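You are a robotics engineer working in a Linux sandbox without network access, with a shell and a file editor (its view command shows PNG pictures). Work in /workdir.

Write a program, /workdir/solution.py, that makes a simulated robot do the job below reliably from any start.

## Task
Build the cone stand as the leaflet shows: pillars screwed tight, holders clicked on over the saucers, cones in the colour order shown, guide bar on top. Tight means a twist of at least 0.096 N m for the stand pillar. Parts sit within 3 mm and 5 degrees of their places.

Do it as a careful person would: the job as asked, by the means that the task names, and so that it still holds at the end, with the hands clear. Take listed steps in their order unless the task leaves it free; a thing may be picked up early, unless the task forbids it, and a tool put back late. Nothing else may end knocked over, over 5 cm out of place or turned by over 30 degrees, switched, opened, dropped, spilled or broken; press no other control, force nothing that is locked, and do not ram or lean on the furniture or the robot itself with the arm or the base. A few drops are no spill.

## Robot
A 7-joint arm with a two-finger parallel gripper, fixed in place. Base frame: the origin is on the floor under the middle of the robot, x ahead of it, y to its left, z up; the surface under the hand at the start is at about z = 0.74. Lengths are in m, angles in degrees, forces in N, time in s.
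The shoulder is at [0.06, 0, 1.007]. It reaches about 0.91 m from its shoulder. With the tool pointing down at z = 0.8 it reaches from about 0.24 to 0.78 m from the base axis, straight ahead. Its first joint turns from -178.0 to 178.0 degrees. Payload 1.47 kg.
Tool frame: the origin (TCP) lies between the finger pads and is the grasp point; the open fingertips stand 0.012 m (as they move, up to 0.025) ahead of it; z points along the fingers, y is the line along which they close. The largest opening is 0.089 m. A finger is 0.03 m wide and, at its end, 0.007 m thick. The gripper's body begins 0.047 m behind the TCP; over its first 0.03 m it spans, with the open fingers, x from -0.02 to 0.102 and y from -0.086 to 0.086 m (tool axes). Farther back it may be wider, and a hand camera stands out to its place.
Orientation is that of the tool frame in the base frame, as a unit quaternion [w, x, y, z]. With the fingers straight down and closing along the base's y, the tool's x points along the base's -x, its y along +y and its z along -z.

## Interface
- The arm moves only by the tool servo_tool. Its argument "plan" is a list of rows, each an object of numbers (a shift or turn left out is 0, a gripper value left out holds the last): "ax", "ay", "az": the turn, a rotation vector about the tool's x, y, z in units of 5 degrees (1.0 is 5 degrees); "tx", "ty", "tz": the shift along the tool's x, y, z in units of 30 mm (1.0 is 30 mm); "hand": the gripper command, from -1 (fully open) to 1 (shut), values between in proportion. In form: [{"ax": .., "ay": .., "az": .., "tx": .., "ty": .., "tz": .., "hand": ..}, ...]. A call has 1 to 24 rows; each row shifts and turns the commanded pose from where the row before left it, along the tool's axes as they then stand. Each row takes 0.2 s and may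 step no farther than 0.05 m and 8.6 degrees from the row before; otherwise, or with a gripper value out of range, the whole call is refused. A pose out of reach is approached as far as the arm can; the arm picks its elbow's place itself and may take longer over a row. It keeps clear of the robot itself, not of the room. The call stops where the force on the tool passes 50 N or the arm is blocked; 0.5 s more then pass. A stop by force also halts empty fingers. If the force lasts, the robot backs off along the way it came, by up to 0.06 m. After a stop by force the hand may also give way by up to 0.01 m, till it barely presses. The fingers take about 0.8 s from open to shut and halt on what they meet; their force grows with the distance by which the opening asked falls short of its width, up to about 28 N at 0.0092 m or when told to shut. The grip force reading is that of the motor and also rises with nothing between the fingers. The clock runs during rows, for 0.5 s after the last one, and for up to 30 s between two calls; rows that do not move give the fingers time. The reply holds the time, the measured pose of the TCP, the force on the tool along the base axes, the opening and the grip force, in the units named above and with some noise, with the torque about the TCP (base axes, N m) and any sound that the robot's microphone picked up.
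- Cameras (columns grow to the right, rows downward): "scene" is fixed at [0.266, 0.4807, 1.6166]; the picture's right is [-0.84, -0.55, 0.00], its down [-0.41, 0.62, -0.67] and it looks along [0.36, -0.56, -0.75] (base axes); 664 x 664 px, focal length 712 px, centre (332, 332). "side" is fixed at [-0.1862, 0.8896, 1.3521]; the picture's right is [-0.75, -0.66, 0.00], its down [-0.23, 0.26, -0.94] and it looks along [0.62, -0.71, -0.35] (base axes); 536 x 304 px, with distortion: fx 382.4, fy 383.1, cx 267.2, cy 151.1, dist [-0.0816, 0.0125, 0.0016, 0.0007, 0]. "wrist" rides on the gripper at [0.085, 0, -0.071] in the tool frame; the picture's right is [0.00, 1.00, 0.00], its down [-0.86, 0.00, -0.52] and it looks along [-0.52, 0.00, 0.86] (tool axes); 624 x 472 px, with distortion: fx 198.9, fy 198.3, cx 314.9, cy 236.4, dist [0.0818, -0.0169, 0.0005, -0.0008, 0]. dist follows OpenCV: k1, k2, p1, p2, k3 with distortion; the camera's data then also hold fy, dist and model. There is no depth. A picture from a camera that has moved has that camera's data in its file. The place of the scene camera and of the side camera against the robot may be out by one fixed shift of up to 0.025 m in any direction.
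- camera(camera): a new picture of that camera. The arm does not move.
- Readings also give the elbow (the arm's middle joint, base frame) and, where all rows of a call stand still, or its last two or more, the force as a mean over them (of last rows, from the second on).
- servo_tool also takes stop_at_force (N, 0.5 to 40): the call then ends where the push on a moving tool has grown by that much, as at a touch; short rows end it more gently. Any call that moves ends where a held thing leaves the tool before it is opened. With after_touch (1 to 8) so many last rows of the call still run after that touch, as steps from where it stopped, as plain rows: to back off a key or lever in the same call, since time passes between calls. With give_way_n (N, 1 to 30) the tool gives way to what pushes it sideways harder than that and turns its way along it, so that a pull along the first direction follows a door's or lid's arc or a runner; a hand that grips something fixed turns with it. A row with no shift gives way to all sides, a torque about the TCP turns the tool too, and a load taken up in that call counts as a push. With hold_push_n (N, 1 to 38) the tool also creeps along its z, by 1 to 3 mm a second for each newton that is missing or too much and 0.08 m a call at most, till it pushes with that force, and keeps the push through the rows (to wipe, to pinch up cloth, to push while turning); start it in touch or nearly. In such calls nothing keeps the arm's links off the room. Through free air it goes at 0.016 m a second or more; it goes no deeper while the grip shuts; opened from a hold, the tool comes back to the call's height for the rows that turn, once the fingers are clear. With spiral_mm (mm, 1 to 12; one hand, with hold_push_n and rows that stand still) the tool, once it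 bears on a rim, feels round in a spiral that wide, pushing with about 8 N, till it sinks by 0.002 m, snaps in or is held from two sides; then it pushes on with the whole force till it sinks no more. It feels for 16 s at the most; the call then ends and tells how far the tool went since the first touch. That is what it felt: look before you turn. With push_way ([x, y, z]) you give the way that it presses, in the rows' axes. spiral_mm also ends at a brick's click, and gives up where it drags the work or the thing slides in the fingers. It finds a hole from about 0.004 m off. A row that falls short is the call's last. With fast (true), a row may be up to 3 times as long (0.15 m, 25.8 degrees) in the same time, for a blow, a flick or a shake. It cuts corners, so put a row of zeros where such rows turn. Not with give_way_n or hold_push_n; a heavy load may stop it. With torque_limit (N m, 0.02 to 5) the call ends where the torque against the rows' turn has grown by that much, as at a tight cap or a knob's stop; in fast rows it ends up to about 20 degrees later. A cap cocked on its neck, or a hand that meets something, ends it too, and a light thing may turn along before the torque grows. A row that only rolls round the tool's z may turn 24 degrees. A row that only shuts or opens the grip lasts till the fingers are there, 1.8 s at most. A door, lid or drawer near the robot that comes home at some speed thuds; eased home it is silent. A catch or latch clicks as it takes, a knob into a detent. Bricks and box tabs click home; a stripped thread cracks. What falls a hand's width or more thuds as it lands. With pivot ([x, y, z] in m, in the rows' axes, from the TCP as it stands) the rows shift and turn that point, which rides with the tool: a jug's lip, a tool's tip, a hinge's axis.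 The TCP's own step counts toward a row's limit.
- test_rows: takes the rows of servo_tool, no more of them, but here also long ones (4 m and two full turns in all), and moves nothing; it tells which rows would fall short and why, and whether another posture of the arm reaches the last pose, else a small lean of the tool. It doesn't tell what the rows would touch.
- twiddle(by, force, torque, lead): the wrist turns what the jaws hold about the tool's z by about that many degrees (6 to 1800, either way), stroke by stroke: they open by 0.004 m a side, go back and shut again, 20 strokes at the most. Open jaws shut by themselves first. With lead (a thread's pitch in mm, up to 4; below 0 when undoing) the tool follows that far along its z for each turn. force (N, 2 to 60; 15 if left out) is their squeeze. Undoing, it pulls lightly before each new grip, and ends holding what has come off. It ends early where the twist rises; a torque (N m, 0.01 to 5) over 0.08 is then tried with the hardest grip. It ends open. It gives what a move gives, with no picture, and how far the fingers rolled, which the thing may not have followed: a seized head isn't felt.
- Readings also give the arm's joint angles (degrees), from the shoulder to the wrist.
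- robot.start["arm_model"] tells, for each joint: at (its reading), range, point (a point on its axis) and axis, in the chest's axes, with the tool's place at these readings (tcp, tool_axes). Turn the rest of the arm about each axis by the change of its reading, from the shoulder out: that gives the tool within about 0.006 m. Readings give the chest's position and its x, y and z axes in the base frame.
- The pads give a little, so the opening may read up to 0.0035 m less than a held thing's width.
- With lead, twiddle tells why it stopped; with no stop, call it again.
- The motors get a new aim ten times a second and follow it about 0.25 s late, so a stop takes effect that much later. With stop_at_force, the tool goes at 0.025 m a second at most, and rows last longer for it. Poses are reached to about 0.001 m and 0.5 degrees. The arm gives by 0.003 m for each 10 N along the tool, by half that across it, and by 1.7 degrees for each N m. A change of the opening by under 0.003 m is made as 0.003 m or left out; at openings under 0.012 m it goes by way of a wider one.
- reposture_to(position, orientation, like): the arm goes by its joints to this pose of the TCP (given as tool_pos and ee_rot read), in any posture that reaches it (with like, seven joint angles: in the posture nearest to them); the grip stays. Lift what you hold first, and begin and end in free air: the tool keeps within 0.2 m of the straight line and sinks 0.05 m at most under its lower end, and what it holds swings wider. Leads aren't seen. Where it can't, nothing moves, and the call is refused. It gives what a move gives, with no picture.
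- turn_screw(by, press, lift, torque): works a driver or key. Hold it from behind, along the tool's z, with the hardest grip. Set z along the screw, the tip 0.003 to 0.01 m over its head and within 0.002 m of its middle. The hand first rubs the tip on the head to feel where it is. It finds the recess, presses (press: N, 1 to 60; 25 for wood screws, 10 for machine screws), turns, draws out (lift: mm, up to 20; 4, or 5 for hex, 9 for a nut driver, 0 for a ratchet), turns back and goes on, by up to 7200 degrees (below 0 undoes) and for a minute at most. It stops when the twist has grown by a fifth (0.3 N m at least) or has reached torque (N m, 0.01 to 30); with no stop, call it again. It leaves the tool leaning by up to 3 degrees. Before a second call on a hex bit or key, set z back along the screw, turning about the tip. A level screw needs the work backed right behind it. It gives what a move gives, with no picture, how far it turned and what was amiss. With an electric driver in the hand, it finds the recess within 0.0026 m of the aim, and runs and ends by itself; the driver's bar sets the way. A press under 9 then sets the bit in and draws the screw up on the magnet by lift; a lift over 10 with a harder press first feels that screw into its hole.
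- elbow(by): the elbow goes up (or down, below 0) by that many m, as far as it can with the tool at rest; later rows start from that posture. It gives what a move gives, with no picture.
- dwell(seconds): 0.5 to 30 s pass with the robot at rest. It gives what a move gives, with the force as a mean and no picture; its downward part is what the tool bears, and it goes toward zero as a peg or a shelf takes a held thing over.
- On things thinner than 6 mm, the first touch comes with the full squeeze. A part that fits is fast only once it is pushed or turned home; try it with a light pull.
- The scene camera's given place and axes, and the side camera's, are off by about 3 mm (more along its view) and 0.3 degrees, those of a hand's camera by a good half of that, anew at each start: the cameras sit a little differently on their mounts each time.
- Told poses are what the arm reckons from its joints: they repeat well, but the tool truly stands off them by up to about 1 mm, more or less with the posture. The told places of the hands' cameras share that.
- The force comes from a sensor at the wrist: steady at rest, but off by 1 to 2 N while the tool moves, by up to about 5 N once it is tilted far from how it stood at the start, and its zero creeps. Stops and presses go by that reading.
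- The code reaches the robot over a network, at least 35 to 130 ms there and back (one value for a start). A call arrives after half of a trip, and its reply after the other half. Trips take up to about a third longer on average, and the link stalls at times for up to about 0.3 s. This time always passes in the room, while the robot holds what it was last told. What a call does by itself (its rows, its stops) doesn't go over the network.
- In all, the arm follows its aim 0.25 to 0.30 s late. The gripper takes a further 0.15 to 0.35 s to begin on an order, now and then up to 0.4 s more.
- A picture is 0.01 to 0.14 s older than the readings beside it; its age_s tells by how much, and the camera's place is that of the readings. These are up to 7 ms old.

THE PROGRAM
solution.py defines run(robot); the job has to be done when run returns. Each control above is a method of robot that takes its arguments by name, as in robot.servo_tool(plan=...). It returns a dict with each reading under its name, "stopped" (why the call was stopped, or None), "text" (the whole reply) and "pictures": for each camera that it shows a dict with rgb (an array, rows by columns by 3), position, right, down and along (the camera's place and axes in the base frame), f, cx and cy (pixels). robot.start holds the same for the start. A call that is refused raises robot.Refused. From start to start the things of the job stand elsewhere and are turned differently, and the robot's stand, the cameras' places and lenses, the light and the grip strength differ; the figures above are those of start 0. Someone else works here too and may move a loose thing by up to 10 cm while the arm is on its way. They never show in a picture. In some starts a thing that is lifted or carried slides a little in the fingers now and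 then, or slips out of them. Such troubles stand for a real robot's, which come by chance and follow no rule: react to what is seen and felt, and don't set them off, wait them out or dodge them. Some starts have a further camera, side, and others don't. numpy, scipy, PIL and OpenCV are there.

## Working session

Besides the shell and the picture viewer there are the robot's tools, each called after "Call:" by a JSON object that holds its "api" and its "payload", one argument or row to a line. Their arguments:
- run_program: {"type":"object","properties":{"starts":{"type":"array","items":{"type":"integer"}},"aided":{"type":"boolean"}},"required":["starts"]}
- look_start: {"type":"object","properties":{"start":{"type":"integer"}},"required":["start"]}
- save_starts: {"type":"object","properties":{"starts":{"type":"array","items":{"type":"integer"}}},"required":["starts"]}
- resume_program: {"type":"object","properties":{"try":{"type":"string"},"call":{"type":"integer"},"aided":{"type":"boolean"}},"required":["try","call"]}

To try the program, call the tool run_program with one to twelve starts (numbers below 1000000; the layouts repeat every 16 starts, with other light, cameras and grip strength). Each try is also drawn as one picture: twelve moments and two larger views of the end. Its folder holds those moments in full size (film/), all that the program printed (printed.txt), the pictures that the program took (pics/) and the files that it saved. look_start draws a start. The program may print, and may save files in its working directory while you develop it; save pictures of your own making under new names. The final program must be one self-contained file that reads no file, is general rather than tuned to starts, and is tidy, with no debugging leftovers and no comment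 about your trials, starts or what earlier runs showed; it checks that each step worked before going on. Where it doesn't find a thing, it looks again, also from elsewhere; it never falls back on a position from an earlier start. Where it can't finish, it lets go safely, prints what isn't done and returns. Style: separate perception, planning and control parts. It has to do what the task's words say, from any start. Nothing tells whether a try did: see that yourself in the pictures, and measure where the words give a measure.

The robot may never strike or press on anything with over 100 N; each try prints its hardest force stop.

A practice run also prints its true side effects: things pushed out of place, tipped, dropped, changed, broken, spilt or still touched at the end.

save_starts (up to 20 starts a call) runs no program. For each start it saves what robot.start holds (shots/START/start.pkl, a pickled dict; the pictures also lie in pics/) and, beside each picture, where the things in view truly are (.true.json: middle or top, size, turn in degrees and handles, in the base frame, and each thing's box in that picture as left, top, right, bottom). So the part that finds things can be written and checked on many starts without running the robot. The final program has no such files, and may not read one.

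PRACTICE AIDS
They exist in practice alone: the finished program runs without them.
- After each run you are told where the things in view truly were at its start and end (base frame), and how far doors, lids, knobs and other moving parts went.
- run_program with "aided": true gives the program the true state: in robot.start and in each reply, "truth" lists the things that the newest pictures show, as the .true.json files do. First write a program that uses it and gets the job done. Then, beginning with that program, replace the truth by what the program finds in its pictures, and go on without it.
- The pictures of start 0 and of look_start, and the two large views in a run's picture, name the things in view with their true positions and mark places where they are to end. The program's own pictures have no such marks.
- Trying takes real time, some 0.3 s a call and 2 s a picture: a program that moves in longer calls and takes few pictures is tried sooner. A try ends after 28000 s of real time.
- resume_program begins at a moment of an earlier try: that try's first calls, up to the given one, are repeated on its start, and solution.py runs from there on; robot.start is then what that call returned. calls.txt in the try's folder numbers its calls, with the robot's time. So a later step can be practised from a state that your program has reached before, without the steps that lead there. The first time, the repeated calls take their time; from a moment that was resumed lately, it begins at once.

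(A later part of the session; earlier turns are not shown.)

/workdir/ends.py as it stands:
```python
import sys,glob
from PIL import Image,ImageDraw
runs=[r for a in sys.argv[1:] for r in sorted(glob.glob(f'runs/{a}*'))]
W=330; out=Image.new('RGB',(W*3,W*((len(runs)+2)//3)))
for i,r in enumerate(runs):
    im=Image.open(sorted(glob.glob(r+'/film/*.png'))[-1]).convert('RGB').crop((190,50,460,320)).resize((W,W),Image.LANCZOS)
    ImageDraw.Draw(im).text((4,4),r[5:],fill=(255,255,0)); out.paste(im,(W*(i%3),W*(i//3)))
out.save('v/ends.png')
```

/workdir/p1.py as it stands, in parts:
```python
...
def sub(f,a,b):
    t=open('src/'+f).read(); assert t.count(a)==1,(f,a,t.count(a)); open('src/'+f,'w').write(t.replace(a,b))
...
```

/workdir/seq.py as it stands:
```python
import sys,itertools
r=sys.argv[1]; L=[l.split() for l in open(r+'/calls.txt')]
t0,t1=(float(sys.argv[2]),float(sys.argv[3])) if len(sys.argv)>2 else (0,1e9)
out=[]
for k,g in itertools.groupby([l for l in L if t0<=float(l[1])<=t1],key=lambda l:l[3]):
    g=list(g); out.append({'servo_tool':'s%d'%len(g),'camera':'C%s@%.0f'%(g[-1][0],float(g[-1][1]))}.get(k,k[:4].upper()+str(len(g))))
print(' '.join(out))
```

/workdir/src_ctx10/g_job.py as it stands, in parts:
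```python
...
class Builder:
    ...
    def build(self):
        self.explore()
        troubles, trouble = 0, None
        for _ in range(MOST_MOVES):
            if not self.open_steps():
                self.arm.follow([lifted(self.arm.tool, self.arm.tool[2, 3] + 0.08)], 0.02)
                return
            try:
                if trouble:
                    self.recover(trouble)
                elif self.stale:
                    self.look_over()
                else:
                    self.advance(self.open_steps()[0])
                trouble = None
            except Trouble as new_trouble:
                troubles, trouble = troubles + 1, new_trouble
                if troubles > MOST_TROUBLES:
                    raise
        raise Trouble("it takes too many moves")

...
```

```bash
cd /workdir && python ends.py 056 && for s in 106 107 109; do echo "== $s"; python seq.py runs/055_start$s | sed -E 's/ s[0-9]+//g' | cut -c1-2600; done
```

```text
== 106
REPO1 C3@6 C5@9 C7@11 C9@14 C11@18 C13@22 C15@40 C17@44 C19@48 C22@67 C24@69 C29@78 C31@82 C33@85 C37@92 C43@97 TWID2 C50@211 C53@217 C55@219 C61@229 C63@233 C65@236 C74@243 C80@249 C84@253 C88@257 C92@260 C97@265 C103@270 C108@275 C115@283 TWID2 C121@397 C124@408 C126@410 C131@420 C133@423 C135@426 C139@434 C142@442 C144@444 C151@456 C153@459 C155@462 C159@470 C162@476 C164@478 C171@489 C173@492 C178@498 C185@509 C189@519 C191@520 C195@528 C200@537 C202@540 C204@543 C206@546 C208@550 C210@554 C213@571 C215@572 C219@581 C222@589 C225@592 REPO1 C234@611 C236@613 C240@621 C243@627 C245@630 C249@640 C251@643 C253@646 C255@657 C257@660 C271@692 C275@701 C277@703 C281@711 C283@716 C286@719 C291@728 C293@731 C295@734 C297@737 C299@741 C301@745 C304@760 C306@762 C310@770 C312@776 C316@780 REPO1 C325@800 C327@802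 C330@808 C332@810 C334@813 C336@816 C338@820 C340@824 C343@840 C345@842 C350@852 C353@859 C356@862 C372@891 C376@900 C378@902 C383@912 C386@920 C389@924 C395@938 C397@941 C399@944 C401@947 C403@951 C405@955 REPO1 C412@982 C414@984 C418@993 REPO1 C426@1011 C428@1014 C430@1016 C432@1020 C434@1024 C436@1028 REPO1 C443@1054 C445@1055 C449@1064 C452@1071 C457@1077 REPO1 C465@1091 C467@1093 C472@1102 C474@1106 C476@1109 C489@1134 C492@1139 C494@1141 C498@1150 C500@1154 C504@1158 C510@1168 C513@1174 C515@1175 C519@1184 C525@1195 C527@1198 C529@1201 C531@1204 C533@1208 C535@1212 REPO1 C541@1234 C543@1235 C547@1244 C553@1257 C555@1260 C557@1262 C559@1265 C561@1269 C563@1273 C567@1294 C569@1296 C576@1307 C579@1317 C584@1323 C590@1333 C594@1342 C596@1344 C600@1352 C602@1355 C606@1360 C612@1374 C614@1376 C616@1379 C618@1382 C620@1386 C622@1390 C626@1407 C628@1409 C632@1418 C635@1426 C640@1432 C647@1444 C649@1446 C653@1454 C655@1459 C658@1463 C664@1473 C667@1480 C669@1481 C673@1489 C675@1494 C677@1497 C684@1506
== 107
REPO1 C3@7 C5@10 C7@13 C9@16 C11@20 C13@24 C15@40 C17@44 C19@48 C22@67 C24@69 C29@78 C32@85 C35@88 C39@94 TWID2 C47@197 C51@206 C53@207 C58@215 C60@220 C65@225 C74@235 C78@238 C87@248 TWID2 C92@360 C95@372 C97@374 C101@382 C104@391 C107@394 C111@403 C115@415 C117@417 C120@424 C122@427 C124@430 C126@433 C128@437 C130@441 C134@461 C136@463 C140@472 C142@477 C146@481 C150@490 C153@498 C155@500 C159@508 C162@517 C165@521 C169@530 C174@544 C176@546 C183@557 C186@568 C188@570 REPO1 C196@586 C198@588 C202@597 C205@604 C208@607 C226@636 C229@643 C231@645 C237@655 C239@660 C241@663 C246@671 C248@674 C250@676 C252@679 C254@684 C256@688 C259@703 C261@705 C268@715 C270@720 C275@726 REPO1 C284@746 C286@748 C290@756 C293@764 C295@767 C308@788 C311@796 C313@798 C323@814 C325@817 C327@819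 C329@822 C331@826 C333@830 C337@851 C339@852 C343@860 C349@871 C351@874 C353@877 C355@880 C357@884 C359@888 C363@906 C365@908 C369@916 C374@925 C376@928 C378@931 C380@934 C382@938 C384@942 REPO1 C389@960 C391@962 C396@972 C401@980 C403@983 C405@986 C407@989 C409@993 C411@997 C414@1012 C416@1014 C423@1024 C426@1030 C428@1033 C434@1044 C436@1046 C440@1054 C442@1059 C444@1061 C458@1085 REPO1 C463@1097 C465@1099 C472@1110 C475@1116 C477@1119 C481@1128 C484@1134 C486@1136 C491@1145 C494@1153 C496@1156 C500@1164 C503@1171 C505@1173 C509@1181 C511@1186 C515@1191 C520@1200 C523@1206 C525@1208 C530@1217 C532@1222 C537@1227 C543@1235
== 109
REPO1 C3@8 C5@11 C7@14 C9@17 C11@21 C13@25 C15@40 C17@44 C19@48 REPO1 C24@72 C26@74 C31@82 C33@87 C38@92 C45@100 TWID2 C54@215 C57@221 C59@222 C66@233 C68@237 C72@241 C78@249 C87@259 TWID2 C95@366 C98@380 C100@382 C104@390 C106@393 C108@396 C112@404 C115@412 C117@414 C121@422 C123@426 C125@428 C136@444 C139@450 C141@452 C146@461 C148@466 C150@469 C154@477 C157@484 C159@486 C163@494 C166@500 C168@503 C174@515 C176@517 C181@526 C183@530 C188@535 C206@567 C209@575 C211@577 C216@586 C221@594 C223@596 C225@599 C227@602 C229@606 C231@610 C234@626 C236@628 C243@638 C245@643 C247@646 C252@654 C254@656 C256@659 C258@662 C260@666 C262@670 C266@688 C268@690 C274@700 C277@708 C282@714 C291@726 C293@728 C300@739 C302@742 C305@745 C321@774 C324@780 C326@781 C332@791 C337@798 C339@801 C341@804 C343@807 C345@811 C347@815 C351@835 C353@837 C363@856 C365@858 C367@861 C369@864 C371@868 C373@872 C377@892 C379@894 C386@905 C390@916 C394@920 C400@932 C402@933 C407@942 C409@947 C414@952 C433@988 C436@995 C438@996 C442@1005 C444@1009 C446@1012 C450@1020 REPO1 C455@1029 C457@1031 C464@1042 C466@1046 C468@1048 C472@1057 C475@1063 C477@1065 C481@1073 C484@1080 C487@1083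 C493@1096 C495@1099 C497@1102 C499@1106 C501@1110 C503@1114 REPO1 C509@1133 C511@1135 C515@1143 C517@1148 C522@1153 C530@1165 C532@1167 C536@1175 C539@1182 C542@1186 C546@1194 C549@1200 C551@1202 C558@1212 C560@1217 C562@1220 C566@1226
```

View /workdir/v/ends.png

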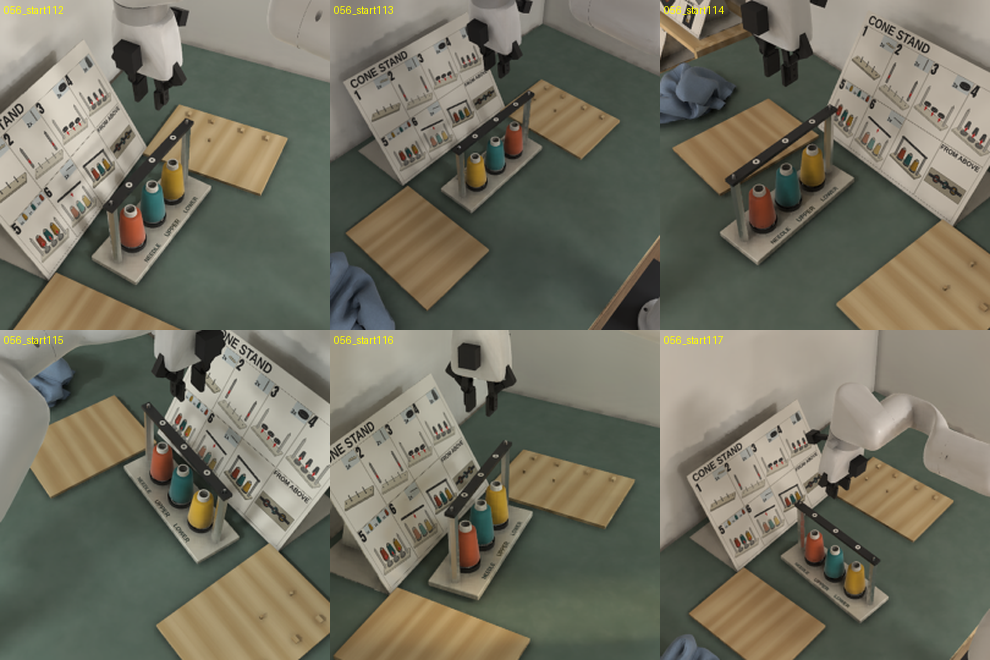

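```bash
cd /workdir && cat src/a_geometry.py src/b_kit.py src/c_robot.py
```

```text
"""Builds a cone stand from its loose parts with one arm, a gripper and the wrist camera.

Sections: geometry, the kit, the robot's shape, perception, planning, control, the job.
Lengths are in metres, angles in degrees, and poses are 4 x 4 matrices in the base frame.
"""
import collections
import contextlib
import functools
import itertools
import re
from dataclasses import dataclass

import cv2
import numpy as np
from scipy import ndimage
from scipy.spatial import ConvexHull
from scipy.spatial.transform import Rotation

# ======================================================================================
# Geometry
# ======================================================================================

UP = np.array([0.0, 0.0, 1.0])


def pose(position=(0, 0, 0), rotation=np.eye(3)):
    result = np.eye(4)
    result[:3, :3], result[:3, 3] = rotation, position
    return result


def shift(x=0.0, y=0.0, z=0.0):
    return pose((x, y, z))


def turn(axis, angle):
    """A pure rotation about "x", "y" or "z"."""
    i, j = {"x": (1, 2), "y": (2, 0), "z": (0, 1)}[axis]
    cos, sin = np.cos(np.radians(angle)), np.sin(np.radians(angle))
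    result = np.eye(4)
    result[i, i], result[i, j], result[j, i], result[j, j] = cos, -sin, sin, cos
    return result


def inverse(frame):
    return pose(-frame[:3, 3] @ frame[:3, :3], frame[:3, :3].T)


def apply(frame, points):
    return np.asarray(points) @ frame[:3, :3].T + frame[:3, 3]


def unit(vectors):
    return vectors / np.maximum(np.linalg.norm(vectors, axis=-1, keepdims=True), 1e-12)


def bearing(vector):
    return np.degrees(np.arctan2(vector[1], vector[0]))


def angle_between(a, b):
    return np.degrees(np.arccos(np.clip(unit(a) @ unit(b), -1, 1)))


def distance(a, b):
    return np.linalg.norm(a[:3, 3] - b[:3, 3])


def rotation_between(a, b):
    """The rotation vector (radians, in the axes of a) that turns pose a into pose b."""
    return cv2.Rodrigues(a[:3, :3].T @ b[:3, :3])[0].ravel()


def nudged(frame, step):
    """The pose after a shift step[:3] and a rotation step[3:] (radians) in its own axes."""
    return frame @ pose(step[:3], cv2.Rodrigues(np.array(step[3:], float))[0])


def blend(a, b, share):
    """The pose that share of the straight way from a to b."""
    rotation = a[:3, :3] @ cv2.Rodrigues(share * rotation_between(a, b))[0]
    return pose(a[:3, 3] + share * (b[:3, 3] - a[:3, 3]), rotation)


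class Solid:
    """A convex polyhedron. If it has a colour, its edges are used to find it in pictures."""

    def __init__(self, corners, colour=None):
        self.corners, self.colour = np.array(corners, float), colour
        hull = ConvexHull(self.corners)
        planes = np.unique(hull.equations.round(6) + 0.0, axis=0)
        self.normals, self.offsets = planes[:, :3], planes[:, 3]
        spacing = np.clip(np.ptp(self.corners, axis=0).max() / 30, 0.003, 0.008)
        samples = []
        for face, neighbours in enumerate(hull.neighbors):
            for other in neighbours[neighbours > face]:
                first, second = hull.equations[[face, other], :3]
                if first @ second > 0.9999:
                    continue
                a, b = self.corners[np.intersect1d(*hull.simplices[[face, other]])]
                count = max(1, round(np.linalg.norm(b - a) / spacing))
                samples += [(a + (b - a) * (k + 0.5) / count, unit(b - a), first, second)
                            for k in range(count)]
        self.edge_points, self.edge_ways, *self.edge_faces = np.transpose(samples, (1, 0, 2))
        self.edge_sharp = np.sum(self.edge_faces[0] * self.edge_faces[1], axis=1) < 0.7

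    def gap(self, points):
        """A lower bound of each point's distance; below zero inside."""
        return (points @ self.normals.T + self.offsets).max(axis=-1)

    def hides(self, points, eye, margin):
        """Whether the solid, grown by margin, lies between each point and the eye."""
        start = points @ self.normals.T + self.offsets - margin
        slope = (eye - points) @ self.normals.T + 1e-12
        crossing = -start / slope
        enter = np.where(slope < 0, crossing, 0.0).max(axis=1)
        leave = np.where(slope > 0, crossing, 1.0).min(axis=1)
        return np.maximum(enter, 0) < np.minimum(leave, 1)


class Ring:
    """A circular edge on a part's upper face, such as the mouth of a hole."""

    def __init__(self, radius, height, x=0.0):
        self.outward = np.array(lathe((1, 0), sides=12 if radius < 0.01 else 28))
        self.points = (x, 0, height) + radius * self.outward
        self.ways = np.cross(UP, self.outward)


def block(length, width, bottom, top):
    return list(itertools.product((-length / 2, length / 2), (-width / 2, width / 2), (bottom, top)))


def lathe(*rings, sides=28, at=(0.0, 0.0)):
    """Corners of a body of revolution about z, from rings of (radius, height)."""
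    angles = np.arange(sides) * 2 * np.pi / sides
    return [(at[0] + r * np.cos(a), at[1] + r * np.sin(a), z) for r, z in rings for a in angles]


def lattice(step, reach):
    """Level offsets that lie a step apart, from the middle outwards."""
    places = np.array(list(itertools.product(range(-5, 6), repeat=2))) @ lathe((step, 0), sides=6)[:2]
    return sorted(places[np.linalg.norm(places, axis=1) < reach], key=np.linalg.norm)
# ======================================================================================
# The kit: shapes of the parts, each in its own frame (origin at its foot, z along its axis)
# ======================================================================================

TABLE = 0.74
BOARD_THICKNESS = 0.009
BASE_TOP = 0.016
SPINDLES = [(x, 0.005) for x in (-0.075, 0.0, 0.075)]  # left to right, lettering in front
STUDS = [(x, 0.005) for x in (-0.128, 0.128)]
PEGS = [(0.02, -0.005), (0.10, -0.005), (-0.02, 0.005), (-0.10, 0.005)]  # for either way round
SPINDLE_TOP, STUD_TOP = 0.068, 0.025
PILLAR_SHOULDER, PILLAR_LENGTH = 0.165, 0.180
THREAD_PITCH = 1.25  # mm
LEAFLET_SIZE, LEAFLET_LEAN = (0.42, 0.297), 29.5
LEAFLET_FACE = shift(z=0.004) @ turn("x", 90 - LEAFLET_LEAN)  # x to the reader's right, y up the page
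CONE_COLOURS = ("red", "teal", "yellow")
LEAST_MATCHES = {"plain": 0.21, **dict.fromkeys(CONE_COLOURS, 0.11)}  # yarn has soft edges


@dataclass
class Rest:
    """One way in which a thing lies on the table, and how the search for it goes."""
    frame: np.ndarray  # the thing's pose over the point of the table under its middle
    slices: tuple  # heights over the table at which its cross-section is sought
    yaws: tuple = (0,)
    flips: tuple = (0,)  # further turns that look alike in cross-section
    slack: tuple = (0.006, 3.0)  # how far its height and tilt may differ from this rest
    cue: str = None  # what to seek, if not its colour


@dataclass
class Kind:
    name: str
    count: int
    solids: list
    rests: list
    round: bool = False
    level_tilts: tuple = (0.0,)  # the tilts at which it rests on a level surface
    rings: tuple = ()

    def __post_init__(self):
        self.colour = self.solids[0].colour
        self.least_match = LEAST_MATCHES.get(self.colour, 0.16)
        self.loose = self.colour not in ("white", "wood")  # a part that goes onto the base
        self.plate = not self.loose and self.name != "leaflet"
        self.bulk = self.solids[1 if self.name == "leaflet" else 0]
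        self.corners = np.vstack([solid.corners for solid in self.solids])
        self.middle = (self.corners.min(axis=0) + self.corners.max(axis=0)) / 2
        self.radius = np.linalg.norm(self.corners - self.middle, axis=1).max()


def lying(length, height, tilt):
    """Pose of a round part on its side, with its middle at that height."""
    return shift(z=height) @ turn("y", tilt) @ shift(z=-length / 2)


def make_kinds():
    half, whole = tuple(range(0, 180, 15)), tuple(range(0, 360, 20))
    fine = tuple(range(0, 180, 3))
    between = BOARD_THICKNESS / 2
    width, height = LEAFLET_SIZE
    page = apply(LEAFLET_FACE @ shift(y=height / 2), block(width, height, -0.002, 0))
    prop = [(x, y, z) for x in (-0.205, 0.205) for y, z in ((0.002, 0), (0.193, 0), (0.135, 0.235))]
    kinds = [
        Kind("leaflet", 1, [Solid(page, "white"), Solid(prop)],
             [Rest(shift(), (0.012, 0.04, 0.08), tuple(range(0, 360, 3)), slack=(0.001, 1.0))]),
        Kind("pillar board", 1,
             [Solid(block(0.30, 0.21, 0, BOARD_THICKNESS), "wood")]
             + [Solid(lathe((0.003, BOARD_THICKNESS), (0.003, 0.018), sides=6, at=at)) for at in PEGS],
             [Rest(shift(), (0.008,), fine, slack=(0.001, 0.1))]),
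        Kind("cone board", 1, [Solid(block(0.29, 0.20, 0, BOARD_THICKNESS), "wood")],
             [Rest(shift(), (0.008,), fine, slack=(0.001, 0.1))]),
        Kind("base", 1,
             [Solid(block(0.30, 0.11, 0, BASE_TOP), "white")]
             + [Solid(lathe((0.003, BASE_TOP), (0.003, SPINDLE_TOP), sides=8, at=at))
                for at in SPINDLES]
             + [Solid(lathe((0.004, BASE_TOP), (0.004, STUD_TOP), sides=8, at=at)) for at in STUDS],
             [Rest(shift(), (0.015,), fine, slack=(0.001, 0.1))]),
        Kind("bar", 1, [Solid(block(0.28, 0.02, 0, 0.008), "black")],
             [Rest(shift(z=z), (z + 0.006,), fine, slack=(0.005, 2.0)) for z in (0.017, 0.003)],
             False, (0.0, 90.0),
             [Ring(0.0064, 0.0085, x) for x, _ in SPINDLES] + [Ring(0.004, 0.008, x) for x, _ in STUDS]),
        Kind("saucer", 3, [Solid(lathe((0.0284, 0), (0.0288, 0.012)), "black")],
             [Rest(shift(z=0.007), (0.014,), slack=(0.006, 12.0))], True, (0.0, 180.0),
             [Ring(0.0042, 0.0026), Ring(0.0263, 0.012)]),
        Kind("holder", 3, [Solid(lathe((0.017, 0), (0.0118, 0.05)), "grey")],
             [Rest(lying(0.05, 0.015 + between, 95.7), (0.02,), half, (0, 180)),
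              Rest(shift(z=between), (0.012, 0.03, 0.046))], True, (0.0, 95.8),
             [Ring(0.0027, 0.05)])]
    for colour in CONE_COLOURS:
        kinds.append(Kind(
            colour + " cone", 1,
            [Solid(lathe((0.021, 0.008), (0.0275, 0.0135), (0.0205, 0.0855), (0.013, 0.089)), colour),
             Solid(lathe((0.023, 0), (0.023, 0.003)), "plain"),
             Solid(lathe((0.0125, 0.089), (0.0116, 0.1)), "plain")],
            [Rest(shift(z=0.007), (0.025, 0.055, 0.085))]
            + [Rest(lying(0.1, z, tilt), (z,), half, (0, 180), (0.008, 12.0))
               for z, tilt in ((0.025, 95.6), (0.038, 82.0))], True, (0.0, 95.6)))
    kinds.append(Kind(
        "pillar", 2,
        [Solid(lathe((0.0098, 0), (0.0098, PILLAR_SHOULDER), sides=6), "plain"),
         Solid(lathe((0.0035, PILLAR_SHOULDER), (0.0035, PILLAR_LENGTH - 0.004), (0.002, PILLAR_LENGTH),
                     sides=8), "plain")],
        [Rest(shift(z=BOARD_THICKNESS), (0.03, 0.055, 0.08, 0.105, 0.13, 0.155),
              flips=(0, 20, 40), slack=(0.004, 0.5), cue="upright edges"),
         Rest(lying(PILLAR_SHOULDER, 0.0085 + between, 90) @ turn("z", 30), (0.014,), fine, (0, 180),
              (0.006, 6.0), "pale")], level_tilts=(0.0, 90.0)))
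    return {kind.name: kind for kind in kinds}


KINDS = make_kinds()


@dataclass(eq=False)
class Thing:
    kind: Kind
    pose: np.ndarray
    match: float = 0.0  # the share of its outline that the pictures confirmed
    support: float = 0.0  # the same for all its edges, inner ones too
    slack: tuple = (0.002, 3.0)  # how unsure its height and its tilt are
    seat: np.ndarray = None  # once mounted, its pose in the frame of the base

    @property
    def middle(self):
        return apply(self.pose, self.kind.middle)

    @property
    def tilt(self):
        return angle_between(self.pose[:3, 2], UP)

    @property
    def attitude(self):
        return "upright" if self.tilt < 45 else "lying" if self.tilt < 135 else "upturned"

    @property
    def edge_points(self):
        return apply(self.pose, np.vstack([solid.edge_points for solid in self.kind.solids]))

    def gap(self, points):
        local = apply(inverse(self.pose), points)
        return np.min([solid.gap(local) for solid in self.kind.solids], axis=0)
# ======================================================================================
# The robot's shape and joints
# ======================================================================================

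OPEN = 0.089


def fingertip_reach(opening):
    """How far the fingertips stand ahead of the TCP; they swing on 55 mm links."""
    return np.sqrt(0.055 ** 2 - (opening / 2 - 0.009) ** 2) - 0.030


@functools.lru_cache(maxsize=None)
def finger_spheres(opening):
    """Both fingers with their links, as rows of (x, y, z, radius) in the tool frame."""
    pad, tip = opening / 2, fingertip_reach(opening)
    swing = np.arcsin((pad - 0.009) / 0.055) + np.radians(24)
    knee = np.array([0.035 + 0.044 * np.sin(swing), -0.092 + 0.044 * np.cos(swing)])
    chain = np.array([(0.035, -0.092), knee, (pad + 0.022, tip - 0.060), (pad + 0.011, tip - 0.047)])
    spheres = [(x, pad + y, tip, 0.0) for x in (-0.015, 0.015) for y in (0, 0.007)]
    spheres += [(x, pad + 0.0035, tip - back, 0.0035)
                for x in np.linspace(-0.0115, 0.0115, 5) for back in (0.0035, 0.009)]
    spheres += [(x, pad + 0.007, tip - back, 0.007)
                for x in (-0.008, 0, 0.008) for back in (0.016, 0.024, 0.032, 0.04)]
    spheres += [(0, *(a + share * (b - a)), 0.013)
                for a, b in zip(chain, chain[1:]) for share in (0.5, 1.0)]
    return np.vstack([spheres, np.array(spheres) * (1, -1, 1, 1)])


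HAND_BODY = np.array(
    [(x, y, -0.054, 0.008) for x in (-0.014, 0.014) for y in np.linspace(-0.04, 0.04, 11)]
    + [(0, y, -0.067, 0.021) for y in np.linspace(-0.032, 0.032, 5)]
    + [(0, y, -0.088, 0.032) for y in (-0.021, 0, 0.021)]
    + [(0, y, z, 0.039) for y in (-0.015, 0.015) for z in (-0.112, -0.138)]
    + [(x, y, z, 0.02) for x in (-0.022, 0.022) for y in (-0.034, 0.034) for z in (-0.125, -0.145)]
    + [(0, 0, z, 0.05) for z in (-0.165, -0.2, -0.23)]
    + [(0, -0.04, -0.165, 0.018)]
    + [(-0.045, y, z, 0.016) for y in (-0.011, 0.011) for z in (-0.093, -0.111, -0.129)])
CAMERA_BODY = np.array([(0.092, 0, -0.075, 0.02), (0.088, 0, -0.09, 0.02), (0.06, 0, -0.108, 0.014)])


def hand_spheres(opening):
    return np.vstack([finger_spheres(round(min(opening, OPEN), 3)), HAND_BODY, CAMERA_BODY])


SHOULDER = np.array([0.06, 0.0, 1.007])
UPPER_ARM, FOREARM, FOREARM_BEND = 0.2977, 0.3512, np.radians(12.75)
WRIST_BEHIND, WRIST_ASIDE = 0.247, 0.076
LAST_JOINT_RANGE = 155.0
LEAST_SPARE, PLANNED_SPARE = 0.001, 0.006  # of the arm's reach: on the way, and at a pose to work in

Posture = collections.namedtuple("Posture", "spheres last_joint spare strain")


def arm_posture(tools):
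    """The elbow-up posture for an array of tool poses, with the reach that it has to spare."""
    def dot(a, b):
        return np.sum(a * b, axis=1, keepdims=True)

    axis = tools[:, :3, 2]
    flange = tools[:, :3, 3] - WRIST_BEHIND * axis
    outward = aside = unit((flange - SHOULDER) * (1, 1, 0))
    for _ in range(5):
        wrist = flange - WRIST_ASIDE * aside
        span = np.linalg.norm(wrist - SHOULDER, axis=1, keepdims=True)
        along = (wrist - SHOULDER) / span
        above = unit(UP - along[:, 2:] * along)
        ahead = np.clip((span ** 2 + UPPER_ARM ** 2 - FOREARM ** 2) / (2 * span), -UPPER_ARM, UPPER_ARM)
        elbow = SHOULDER + ahead * along + np.sqrt(UPPER_ARM ** 2 - ahead ** 2) * above
        chord = unit(wrist - elbow)
        forearm = (np.cos(FOREARM_BEND) * chord
                   + np.sin(FOREARM_BEND) * np.cross(np.cross(along, above), chord))
        straight = dot(forearm, axis)
        aside = unit(forearm - straight * axis)
    last = np.degrees(np.arctan2(-dot(aside, tools[:, :3, 1]), dot(aside, tools[:, :3, 0])))
    facing = dot(aside, outward)
    spare = np.min([UPPER_ARM + FOREARM - span, dot(wrist - SHOULDER, outward) - 0.145,
                    0.991 - straight, (straight + 0.78) / 5, (facing + 0.03) / 5], axis=0)
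    strain = (0.4 * (last / LAST_JOINT_RANGE) ** 2 + 0.5 * (1 - facing)
              + 5 * np.maximum(straight - 0.8, 0))
    centres = [flange, (flange + wrist) / 2] + [wrist - back * forearm for back in (0, 0.07, 0.14, 0.21)]
    radii = np.tile([0.055, 0.06, 0.075, 0.07, 0.07, 0.07], (len(tools), 1))
    return Posture(np.dstack([np.stack(centres, axis=1), radii]), last[:, 0], spare[:, 0], strain[:, 0])


class Chain:
    """The arm's joints. It follows a way with their least motion, so its posture can drift."""

    def __init__(self, start, tool):
        model = start["arm_model"]
        chest = pose(start["chest position"], np.transpose(start["chest axes"]))
        self.axes, self.points = unit(model["axis"] @ chest[:3, :3].T), apply(chest, model["point"])
        self.zero, self.tool, self.limits = np.array(model["at"]), tool, np.transpose(model["range"])

    def kinematics(self, angles):
        """The tool's pose, and its motion for each joint's."""
        frame, joints = np.eye(4), []
        for axis, point, angle in zip(self.axes, self.points, np.radians(angles - self.zero)):
            joints.append((frame[:3, :3] @ axis, apply(frame, point)))
            rotation = cv2.Rodrigues(axis * angle)[0]
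            frame = frame @ pose(point - rotation @ point, rotation)
        tool, (axes, points) = frame @ self.tool, np.transpose(joints, (1, 0, 2))
        return tool, np.c_[np.cross(axes, tool[:3, 3] - points), axes].T

    def track(self, angles, poses):
        """The joint angles that the arm will pass through along the poses."""
        track = [np.array(angles, float)]
        for goal, share in itertools.product(poses, (0.5, 1.0)):
            tool, motions = self.kinematics(track[-1])
            miss = np.r_[goal[:3, 3] - tool[:3, 3], tool[:3, :3] @ rotation_between(tool, goal)]
            step = motions.T @ np.linalg.solve(motions @ motions.T + 1e-4 * np.eye(6), share * miss)
            track.append(np.clip(track[-1] + np.degrees(step).clip(-25, 25), *self.limits))
        return np.array(track)

    def risk(self, angles, poses):
        """How near the wrist comes to flipping over or to a joint's limit along the poses."""
        track = self.track(angles, poses)
        return (0.1 * max(min(angles[5], 12) - track[:, 5].min(), 0)
                + 0.1 * max(np.abs(track[:, 6]).max() - max(abs(angles[6]), 166), 0)
                + 0.003 * max(abs(track[-1, 2]) - 20, 0))


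def pointing(heading, lean=0.0):
    """The tool pointing down, with the camera's side towards heading and the tips leaning that way."""
    return turn("z", heading) @ turn("x", 180) @ turn("y", lean)


def around_shoulder(radius, azimuth, height):
    return shift(*SHOULDER[:2], height) @ turn("z", azimuth) @ shift(x=radius)
```

```bash
cd /workdir && cat src/f_control.py; cat build.py
```

```text
# ======================================================================================
# Control
# ======================================================================================

ROW_KEYS = ("tx", "ty", "tz", "ax", "ay", "az")
ROW_UNITS = np.r_[[0.030] * 3, np.radians([5.0] * 3)]
MOST_ROWS = 24
MOST_TWIST = 30.0
MOST_PULL = 5.0  # newtons; a harder pull would lift the base
PRESS_FORCES = (15.0, 22.0, 28.0, 33.0, 38.0, 38.0)
LAST_PUSH = 0.004  # of the arm's give, for some 12 N more
OUT_OF_REACH = "out of reach"


class Trouble(Exception):
    """A step did not go as planned."""


class Moved(Trouble):
    """A thing is no longer where it was seen."""


class Caught(Trouble):
    """The held part cannot be lifted."""


def stepwise(start, poses, stride):
    """The poses, with more put in between so that no row is longer than stride or turns too far."""
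    steps = []
    for goal in poses:
        angle = np.degrees(np.linalg.norm(rotation_between(start, goal)))
        count = int(np.ceil(max(distance(start, goal) / stride, angle / 8.0, 1e-6)))
        steps += [blend(start, goal, (k + 1) / count) for k in range(count)]
        start = goal
    return steps


def row_between(a, b):
    step = np.r_[apply(inverse(a), b[:3, 3]), rotation_between(a, b)] / ROW_UNITS
    return dict(zip(ROW_KEYS, map(float, step)))


class Arm:
    """Moves the tool and the fingers, and takes the wrist camera's pictures."""

    def __init__(self, robot):
        self.robot = robot
        self.note(robot.start)
        self.camera = Camera(robot.start["pictures"]["wrist"], self.tool)

    def note(self, reply):
        w, x, y, z = reply["ee_rot"]
        self.tool = pose(reply["tool_pos"], Rotation.from_quat((x, y, z, w)).as_matrix())
        self.opening, self.joints = reply["width"], reply["joint angles"]
        self.text = reply.get("text", "")
        self.stopped = reply.get("stopped") or (OUT_OF_REACH if OUT_OF_REACH in self.text else None)
        return self.stopped

    def servo(self, rows, **options):
        return self.note(self.robot.servo_tool(plan=rows, **options))

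    def view(self):
        picture = self.robot.camera(camera="wrist")["pictures"]["wrist"]
        return View(self.camera, picture, self.tool[:3, 3], self.opening)

    def is_flipped(self):
        """Whether the wrist is bent the other way round than usual."""
        return abs(self.joints[4]) > 100 or self.joints[5] < 0

    def is_twisted(self):
        """Also, whether the upper arm has drifted round its own axis, as it does when upright."""
        return self.is_flipped() or abs(self.joints[2]) > MOST_TWIST

    def reposture(self, tool):
        """Goes to a pose in free air with the elbow up; False if the arm finds no way there."""
        x, y, z, w = map(float, Rotation.from_matrix(tool[:3, :3]).as_quat())
        like = [float(bearing(tool[:3, 3] - SHOULDER)), -10, 0, 110, 0, 50, 0]
        try:
            self.note(self.robot.reposture_to(position=tool[:3, 3].tolist(), orientation=[w, x, y, z],
                                              like=like))
        except self.robot.Refused:
            return False
        return True

    def follow(self, poses, stride=0.04, **options):
        """Moves through the poses; returns why it was stopped, or None."""
        steps = stepwise(self.tool, poses, stride)
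        for first in range(0, len(steps), MOST_ROWS - 2):
            chunk = stepwise(self.tool, steps[first:first + MOST_ROWS - 2], 0.045)[:MOST_ROWS]
            if self.servo(list(map(row_between, [self.tool] + chunk, chunk)), **options):
                break
        return self.stopped

    def move(self, poses, stride=0.04):
        if self.follow(poses, stride):
            raise Trouble("a move was stopped: " + self.stopped)

    def traverse(self, poses):
        """Like move; if a joint comes to its limit, the arm comes back the way it went."""
        start, stop = self.tool, self.follow(poses)
        if stop == OUT_OF_REACH:
            reached = np.argmin([np.abs(tool - self.tool).sum() for tool in poses])
            self.follow(poses[:reached][::-1] + [start])
        if stop:
            raise Trouble("a move was stopped: " + stop)

    def align(self, goal):
        """Moves to a pose nearby and corrects what is left over."""
        for _ in range(3):
            miss = np.linalg.norm(((self.tool - goal)[:3, 3] * (1, 1, 0.3)))
            if miss < 0.0006 and np.abs(rotation_between(self.tool, goal)).max() < np.radians(0.35):
                break
            self.move([goal], 0.015)

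    def lower(self, goal, force=4.0, stride=0.003):
        """Goes gently to a pose, but no farther than a touch; returns the height still left."""
        self.follow([goal], stride, stop_at_force=force)
        return self.tool[2, 3] - goal[2, 3]

    def descend(self, goal, *gentleness):
        """Like lower, after lining up straight over the pose."""
        self.align(shift(z=self.tool[2, 3] - goal[2, 3]) @ goal)
        return self.lower(goal, *gentleness)

    def rise(self, height):
        """Goes straight up by that much, or as far as the arm reaches."""
        self.move([lifted(self.tool, self.tool[2, 3] + height)], 0.012)

    def lift(self, height):
        """Like rise, with a part in the hand; comes back down if something holds the part back."""
        start, goal = self.tool, lifted(self.tool, self.tool[2, 3] + height)
        for _ in range(3):
            before, stop = self.tool[2, 3], self.follow([goal], 0.004, stop_at_force=MOST_PULL)
            if stop in (None, OUT_OF_REACH):
                return
            if "force" not in stop:
                raise Trouble("a move was stopped: " + stop)
            if self.tool[2, 3] < before + 0.002:  # or else the part may just have come free
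                break
        self.lower(start)
        raise Caught("the part is held back")

    def climb(self, height):
        """Goes straight up to a height, even where a joint at its limit turns the tool on the way."""
        for _ in range(8):
            rise = height - self.tool[2, 3]
            if rise < 0.005 or self.follow([shift(z=rise) @ self.tool], 0.025) != OUT_OF_REACH:
                break

    def shove(self, way):
        """Bears lightly on what the fingertips may touch, and goes along a way."""
        pressed = shift(z=-SHOVE_DEPTH) @ self.tool
        self.follow([pressed, pose(way) @ pressed], 0.004, stop_at_force=15.0)

    def open_to(self, opening):
        self.servo([{"hand": float(np.clip(1 - 2 * opening / OPEN, -1, 1))}])

    def shut(self):
        self.open_to(0.0)

    def push(self, force, rows):
        """Pushes straight down with a steady force, giving way to the sides."""
        down = [float(value) for value in -self.tool[2, :3]]
        self.servo([{}] * rows, hold_push_n=force, push_way=down, give_way_n=1.0)

    def press(self):
        """Pushes down ever harder till something snaps in, then eases off; True if it snapped."""
        for force in PRESS_FORCES:
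            self.push(force, 12)
            if "snap" in self.text:
                break
        else:
            self.follow([shift(z=-LAST_PUSH) @ self.tool], 0.0005)
        snapped = "snap" in self.text
        self.push(1.0, 8)
        return snapped

    def is_set_to_roll(self):
        """Whether the tool points straight down, with room in the last joint to either side."""
        return angle_between(self.tool[:3, 2], -UP) < 1.5 and abs(self.joints[6]) < 60

    def screw(self, angle, torque):
        """Turns the thing between the jaws, up to a torque; returns how far, and if it is tight."""
        self.note(self.robot.twiddle(by=angle, force=15, torque=torque,
                                     lead=THREAD_PITCH * float(np.sign(angle))))
        rolled = re.search(r"fingers rolled: (-?[\d.]+)", self.text)
        return abs(float(rolled[1])) if rolled else 0.0, "rose to the torque" in self.text
import glob,sys
parts=[open(f).read().rstrip('\n') for f in sorted(glob.glob('/workdir/src/*.py'))]
txt='\n\n\n'.join(parts)+'\n'
open('/workdir/core.py','w').write(txt)
if len(sys.argv)>1:
    if sys.argv[1]=='final': open('/workdir/solution.py','w').write(txt)
    else:
        import os; res=sys.argv[2] if len(sys.argv)>2 else None
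        open('/workdir/solution.py','w').write(txt+'\n\nRESUME = %r\nDROP = %s\nSEED = %s\n'%(res and '/workdir/'+res,os.environ.get('DROP','{}'),os.environ.get('SEED','0'))+''.join(open('/workdir/'+f).read() for f in sys.argv[1].split(',')))
```

```bash
cd /workdir && cat > p2.py <<'EOF'
from p1 import *
sub('g_job.py', """            except Trouble as new_trouble:
                troubles, trouble = troubles + 1, new_trouble
""", """            except Trouble as new_trouble:
                troubles, trouble = troubles + 1, new_trouble
                print(f"Setback: {trouble}.")
""")
EOF
python p2.py && python build.py final && diff final_v2.py solution.py; grep -n -i -E "#.*(start|trial|earlier|test|debug|todo)|\"\"\".*(start|trial|earlier run|test|debug)" solution.py
python - <<'EOF'
import ast,re,collections
src=open('/workdir/solution.py').read(); t=ast.parse(src)
names=collections.Counter(re.findall(r'[A-Za-z_][A-Za-z_0-9]*',src))
defs=[]
for n in ast.walk(t):
    if isinstance(n,(ast.FunctionDef,ast.ClassDef)): defs.append(n.name)
for n in t.body:
    if isinstance(n,ast.Assign):
        for x in ast.walk(n):
            if isinstance(x,ast.Name) and isinstance(x.ctx,ast.Store): defs.append(x.id)
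print('unused:',[d for d in defs if names[d]<2])
EOF
```

```text
2583a2584
>                 print(f"Setback: {trouble}.")
760:    """The best fit from many starts round a pillar, whose shadow looks much like it."""
953:    """Fits copies of a thing from trials of (pose, prior, reaches); the first is favoured."""
1079:    """The thing's pose and some beside it, from which to start a fit."""
1091:    """The best things among trials of (merit, thing), each with a place of its own."""
1133:    """Trials for a held part: where it was, and where it may have slid or swung to."""
1161:    """The one trial for a pillar that may have swung a little, but has not slid."""
1885:        """Legs of tool poses on the cheapest clear way from start to goal, or None."""
1940:    """Poses from start (left out) to goal, on a way that keeps the arm's posture."""
unused: ['__post_init__']
```

Call:
{"api": "run_program", "payload": {
  "starts": [118,119,120,121,122,123]
}}

```text
start 118: the program ran to its end; ended at 991 s after 436 calls; force stops 0; side effects: none; picture: runs/057_start118/film.png
truly, at the start (base frame, m): cone stand base middle [0.568, 0.001, 0.774], turned 161.0 degrees; cone saucer middle [0.521, 0.269, 0.755], turned 107.0 degrees; overlocker cone middle [0.76, 0.417, 0.799], turned 159.0 degrees; cone saucer middle [0.617, 0.3, 0.755], turned 90.0 degrees; overlocker cone middle [0.389, 0.374, 0.763], turned -91.0 degrees; cone saucer middle [0.712, 0.3, 0.755], turned 90.0 degrees; overlocker cone middle [0.587, 0.433, 0.799], turned 72.0 degrees; thread guide bar middle [0.624, -0.298, 0.761], turned 1.0 degrees; stand pillar middle [0.643, -0.228, 0.839], turned 91.0 degrees; stand pillar middle [0.723, -0.227, 0.839], turned 91.0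 degrees; cone holder middle [0.563, -0.237, 0.764], turned -124.0 degrees; cone holder middle [0.588, -0.168, 0.764], turned 3.0 degrees; cone holder middle [0.688, -0.174, 0.764], turned 90.0 degrees; pillar parts board middle [0.623, -0.223, 0.749], turned -89.0 degrees
truly, at the end (base frame, m): cone stand base middle [0.568, 0.001, 0.774], turned 161.0 degrees; cone saucer middle [0.566, -0.004, 0.762], turned 73.0 degrees; overlocker cone middle [0.636, -0.028, 0.81], turned 124.0 degrees; cone saucer middle [0.638, -0.029, 0.762], turned 13.0 degrees; overlocker cone middle [0.567, -0.003, 0.81], turned 18.0 degrees; cone saucer middle [0.496, 0.022, 0.762], turned -164.0 degrees; overlocker cone middle [0.495, 0.021, 0.81], turned 163.0 degrees; thread guide bar middle [0.566, -0.004, 0.925], turned -19.0 degrees; stand pillar middle [0.687, -0.046, 0.846], turned 93.0 degrees; stand pillar middle [0.446, 0.039, 0.846], turned 104.0 degrees; cone holder middle [0.637, -0.029, 0.785], turned 124.0 degrees; cone holder middle [0.566, -0.004, 0.785], turned -73.0 degrees; cone holder middle [0.496, 0.021, 0.785], turned 78.0 degrees; cone stand leaflet middle [0.866, 0.07, 0.873], turned -89.0 degrees; pillar parts board middle [0.623, -0.223, 0.749], turned -89.0 degrees
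The cone stand is built.

start 119: the program ran to its end; ended at 1253 s after 583 calls; force stops 0; side effects: none; picture: runs/057_start119/film.png
truly, at the start (base frame, m): cone stand base middle [0.557, 0.049, 0.774], turned 5.0 degrees; cone saucer middle [0.521, 0.221, 0.755], turned 158.0 degrees; overlocker cone middle [0.746, 0.373, 0.799], turned -123.0 degrees; cone saucer middle [0.617, 0.25, 0.755], turned 90.0 degrees; overlocker cone middle [0.487, 0.335, 0.799], turned -132.0 degrees; cone saucer middle [0.712, 0.25, 0.755], turned 90.0 degrees; overlocker cone middle [0.618, 0.456, 0.775], turned 4.0 degrees; thread guide bar middle [0.617, -0.355, 0.761], turned 0.0 degrees; stand pillar middle [0.637, -0.285, 0.839], turned 90.0 degrees; stand pillar middle [0.717, -0.285, 0.839], turned 90.0 degrees; cone holder middle [0.495, -0.266, 0.764], turned -87.0 degrees; cone holder middle [0.606, -0.183, 0.764], turned 39.0 degrees; cone holder middle [0.566, -0.259, 0.764], turned 73.0 degrees; pillar parts board middle [0.617, -0.28, 0.749], turned -90.0 degrees
truly, at the end (base frame, m): cone stand base middle [0.558, 0.049, 0.774], turned 5.0 degrees; cone saucer middle [0.633, 0.061, 0.762], turned 77.0 degrees; overlocker cone middle [0.484, 0.049, 0.81], turned 78.0 degrees; cone saucer middle [0.482, 0.047, 0.762], turned -64.0 degrees; overlocker cone middle [0.558, 0.054, 0.81], turned -151.0 degrees; cone saucer middle [0.557, 0.054, 0.762], turned 89.0 degrees; overlocker cone middle [0.632, 0.06, 0.81], turned 20.0 degrees; thread guide bar middle [0.557, 0.054, 0.925], turned 5.0 degrees; stand pillar middle [0.43, 0.043, 0.846], turned 100.0 degrees; stand pillar middle [0.685, 0.065, 0.846], turned 103.0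 degrees; cone holder middle [0.632, 0.061, 0.785], turned -56.0 degrees; cone holder middle [0.483, 0.048, 0.785], turned 126.0 degrees; cone holder middle [0.557, 0.054, 0.785], turned 134.0 degrees; cone stand leaflet middle [0.862, 0.011, 0.873], turned -90.0 degrees; cone parts board middle [0.617, 0.3, 0.744], turned -90.0 degrees
Setback: a move was stopped: stopped in row 13: the held thing left the tool; the commanded pose is now the measured one.
Setback: a move was stopped: stopped in row 10: the held thing left the tool; the commanded pose is now the measured one.
The cone stand is built.

start 120: the program ran to its end; ended at 1214 s after 531 calls; force stops 0; side effects: none; picture: runs/057_start120/film.png
truly, at the start (base frame, m): cone stand base middle [0.557, -0.019, 0.774], turned -88.0 degrees; cone saucer middle [0.529, 0.222, 0.755], turned 170.0 degrees; overlocker cone middle [0.744, 0.326, 0.799], turned -64.0 degrees; cone saucer middle [0.688, 0.154, 0.755], turned 1.0 degrees; overlocker cone middle [0.428, 0.403, 0.763], turned 33.0 degrees; cone saucer middle [0.709, 0.232, 0.755], turned -81.0 degrees; overlocker cone middle [0.617, 0.3, 0.799], turned 90.0 degrees; thread guide bar middle [0.617, -0.405, 0.761], turned 0.0 degrees; stand pillar middle [0.637, -0.335, 0.839], turned 90.0 degrees; stand pillar middle [0.717, -0.335, 0.839], turned 90.0 degrees; cone holder middle [0.592, -0.199, 0.755], turned 116.0 degrees; cone holder middle [0.504, -0.192, 0.755], turned 103.0 degrees; cone holder middle [0.565, -0.289, 0.764], turned 115.0 degrees; pillar parts board middle [0.617, -0.33, 0.749], turned -90.0 degrees
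truly, at the end (base frame, m): cone stand base middle [0.557, -0.019, 0.774], turned -88.0 degrees; cone saucer middle [0.559, 0.056, 0.762], turned -153.0 degrees; overlocker cone middle [0.559, 0.057, 0.81], turned -42.0 degrees; cone saucer middle [0.565, -0.094, 0.762], turned 34.0 degrees; overlocker cone middle [0.562, -0.017, 0.81], turned -46.0 degrees; cone saucer middle [0.562, -0.019, 0.762], turned -158.0 degrees; overlocker cone middle [0.565, -0.094, 0.81], turned -71.0 degrees; thread guide bar middle [0.562, -0.018, 0.925], turned -88.0 degrees; stand pillar middle [0.557, 0.109, 0.846], turned 172.0 degrees; stand pillar middle [0.566, -0.147, 0.846], turned 83.0 degrees; cone holder middle [0.564, -0.094, 0.785], turned -68.0 degrees; cone holder middle [0.562, -0.019, 0.785], turned 172.0 degrees; cone holder middle [0.559, 0.056, 0.785], turned 149.0 degrees; cone stand leaflet middle [0.862, -0.039, 0.873], turned -90.0 degrees; cone parts board middle [0.617, 0.25, 0.744], turned -90.0 degrees
Setback: the pillar did not go on.
Setback: the holder is not where it was.
The cone stand is built.

start 121: the program ran to its end; ended at 1084 s after 486 calls; force stops 0; side effects: none; picture: runs/057_start121/film.png
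truly, at the start (base frame, m): cone stand base middle [0.681, -0.037, 0.774], turned -85.0 degrees; cone saucer middle [0.484, 0.176, 0.755], turned 108.0 degrees; overlocker cone middle [0.722, 0.335, 0.799], turned 69.0 degrees; cone saucer middle [0.609, 0.224, 0.755], turned 178.0 degrees; overlocker cone middle [0.389, 0.288, 0.763], turned -88.0 degrees; cone saucer middle [0.712, 0.2, 0.755], turned 90.0 degrees; overlocker cone middle [0.571, 0.345, 0.799], turned 26.0 degrees; thread guide bar middle [0.617, -0.405, 0.761], turned 0.0 degrees; stand pillar middle [0.637, -0.335, 0.839], turned 90.0 degrees; stand pillar middle [0.717, -0.335, 0.839], turned 90.0 degrees; cone holder middle [0.558, -0.281, 0.764], turned 36.0 degrees; cone holder middle [0.502, -0.176, 0.755], turned 49.0 degrees; cone holder middle [0.711, -0.244, 0.764], turned -4.0 degrees; blue sample shorts middle [0.6, 0.493, 0.771], its own corners (two of the hem, then the upper outer ends) [[0.558, 0.453, 0.741], [0.685, 0.481, 0.742], [0.65, 0.53, 0.741], [0.514, 0.54, 0.741]], the middle of its top edge [0.603, 0.601, 0.744], 23% lying open; cone parts board middle [0.617, 0.25, 0.744], turned -90.0 degrees
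truly, at the end (base frame, m): cone stand base middle [0.681, -0.037, 0.774], turned -86.0 degrees; cone saucer middle [0.681, 0.039, 0.762], turned 135.0 degrees; overlocker cone middle [0.681, 0.038, 0.81], turned 107.0 degrees; cone saucer middle [0.693, -0.112, 0.762], turned 109.0 degrees; overlocker cone middle [0.687, -0.036, 0.81], turned 143.0 degrees; cone saucer middle [0.687, -0.036, 0.762], turned 33.0 degrees; overlocker cone middle [0.691, -0.111, 0.81], turned -124.0 degrees; thread guide bar middle [0.686, -0.035, 0.925], turned -85.0 degrees; stand pillar middle [0.676, 0.091, 0.846], turned 162.0 degrees; stand pillar middle [0.696, -0.164, 0.846], turned 86.0 degrees; cone holder middle [0.686, -0.036, 0.785], turned 125.0 degrees; cone holder middle [0.68, 0.038, 0.785], turned -55.0 degrees; cone holder middle [0.692, -0.111, 0.785], turned -127.0 degrees; cone stand leaflet middle [0.862, -0.04, 0.873], turned -90.0 degrees
Setback: the saucer is not where it was.
The cone stand is built.

start 122: the program ran to its end; ended at 1109 s after 480 calls; force stops 0; side effects: none; picture: runs/057_start122/film.png
truly, at the start (base frame, m): cone stand base middle [0.572, 0.097, 0.774], turned 4.0 degrees; cone saucer middle [0.491, 0.309, 0.755], turned -58.0 degrees; overlocker cone middle [0.736, 0.417, 0.799], turned 123.0 degrees; cone saucer middle [0.599, 0.285, 0.755], turned 93.0 degrees; overlocker cone middle [0.493, 0.42, 0.799], turned 82.0 degrees; cone saucer middle [0.697, 0.26, 0.755], turned 49.0 degrees; overlocker cone middle [0.598, 0.392, 0.799], turned -71.0 degrees; thread guide bar middle [0.62, -0.311, 0.761], turned 0.0 degrees; stand pillar middle [0.641, -0.241, 0.839], turned 90.0 degrees;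 stand pillar middle [0.721, -0.242, 0.839], turned 90.0 degrees; cone holder middle [0.529, -0.06, 0.755], turned -47.0 degrees; cone holder middle [0.587, -0.207, 0.764], turned -44.0 degrees; cone holder middle [0.672, -0.137, 0.764], turned 7.0 degrees; cone parts board middle [0.617, 0.35, 0.744], turned -90.0 degrees; blue sample shorts middle [0.599, 0.593, 0.771], its own corners (two of the hem, then the upper outer ends) [[0.558, 0.553, 0.741], [0.685, 0.581, 0.742], [0.649, 0.631, 0.741], [0.514, 0.64, 0.741]], the middle of its top edge [0.603, 0.701, 0.744], 23% lying open
truly, at the end (base frame, m): cone stand base middle [0.572, 0.097, 0.774], turned 4.0 degrees; cone saucer middle [0.646, 0.108, 0.762], turned -37.0 degrees; overlocker cone middle [0.497, 0.097, 0.81], turned -39.0 degrees; cone saucer middle [0.496, 0.097, 0.762], turned 100.0 degrees; overlocker cone middle [0.572, 0.102, 0.81], turned 56.0 degrees; cone saucer middle [0.571, 0.102, 0.762], turned 31.0 degrees; overlocker cone middle [0.648, 0.106, 0.81], turned -132.0 degrees; thread guide bar middle [0.571, 0.102, 0.925], turned 4.0 degrees; stand pillar middle [0.444, 0.093, 0.846], turned 116.0 degrees; stand pillar middle [0.699, 0.111, 0.846], turned 98.0 degrees; cone holder middle [0.497, 0.097, 0.785], turned -112.0 degrees; cone holder middle [0.571, 0.102, 0.785], turned -97.0 degrees; cone holder middle [0.646, 0.107, 0.785], turned 175.0 degrees; cone stand leaflet middle [0.867, 0.053, 0.873], turned -90.0 degrees; cone parts board middle [0.617, 0.35, 0.744], turned -90.0 degrees
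Setback: the part is held back.
Setback: the saucer is not where it was.
Setback: the base is not where it was.
The cone stand is built.

start 123: the program ran to its end; ended at 1605 s after 791 calls; force stops 0; side effects: none; picture: runs/057_start123/film.png
truly, at the start (base frame, m): cone stand base middle [0.589, 0.012, 0.774], turned -110.0 degrees; cone saucer middle [0.522, 0.25, 0.755], turned 90.0 degrees; overlocker cone middle [0.741, 0.334, 0.799], turned -41.0 degrees; cone saucer middle [0.617, 0.25, 0.755], turned 90.0 degrees; overlocker cone middle [0.522, 0.35, 0.799], turned 90.0 degrees; cone saucer middle [0.7, 0.224, 0.755], turned -108.0 degrees; overlocker cone middle [0.604, 0.322, 0.799], turned -84.0 degrees; thread guide bar middle [0.62, -0.365, 0.761], turned 0.0 degrees; stand pillar middle [0.64, -0.295, 0.839], turned 90.0 degrees; stand pillar middle [0.72, -0.296, 0.839], turned 90.0 degrees; cone holder middle [0.508, -0.28, 0.764], turned -75.0 degrees; cone holder middle [0.58, -0.228, 0.764], turned -161.0 degrees; cone holder middle [0.669, -0.247, 0.764], turned -62.0 degrees
truly, at the end (base frame, m): cone stand base middle [0.589, 0.013, 0.774], turned -110.0 degrees; cone saucer middle [0.594, 0.012, 0.762], turned 150.0 degrees; overlocker cone middle [0.618, 0.082, 0.81], turned -43.0 degrees; cone saucer middle [0.568, -0.059, 0.762], turned -43.0 degrees; overlocker cone middle [0.594, 0.012, 0.81], turned 66.0 degrees; cone saucer middle [0.618, 0.081, 0.762], turned -87.0 degrees; overlocker cone middle [0.567, -0.057, 0.81], turned -180.0 degrees; thread guide bar middle [0.594, 0.011, 0.925], turned 70.0 degrees; stand pillar middle [0.637, 0.131, 0.846], turned 102.0 degrees; stand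 pillar middle [0.549, -0.109, 0.846], turned 90.0 degrees; cone holder middle [0.567, -0.059, 0.785], turned 55.0 degrees; cone holder middle [0.619, 0.082, 0.785], turned -88.0 degrees; cone holder middle [0.593, 0.011, 0.785], turned 112.0 degrees; cone stand leaflet middle [0.868, -0.001, 0.873], turned -90.0 degrees
Setback: the pillar did not go on.
Setback: the pillar did not go on.
Setback: the part is held back.
Setback: the holder is not where it was.
Setback: a move was stopped: stopped in row 8: the held thing left the tool; the commanded pose is now the measured one.
Setback: a move was stopped: stopped in row 11: the held thing left the tool; the commanded pose is now the measured one.
Setback: a move was stopped: stopped in row 5: the held thing left the tool; the commanded pose is now the measured one.
The cone stand is built.
```

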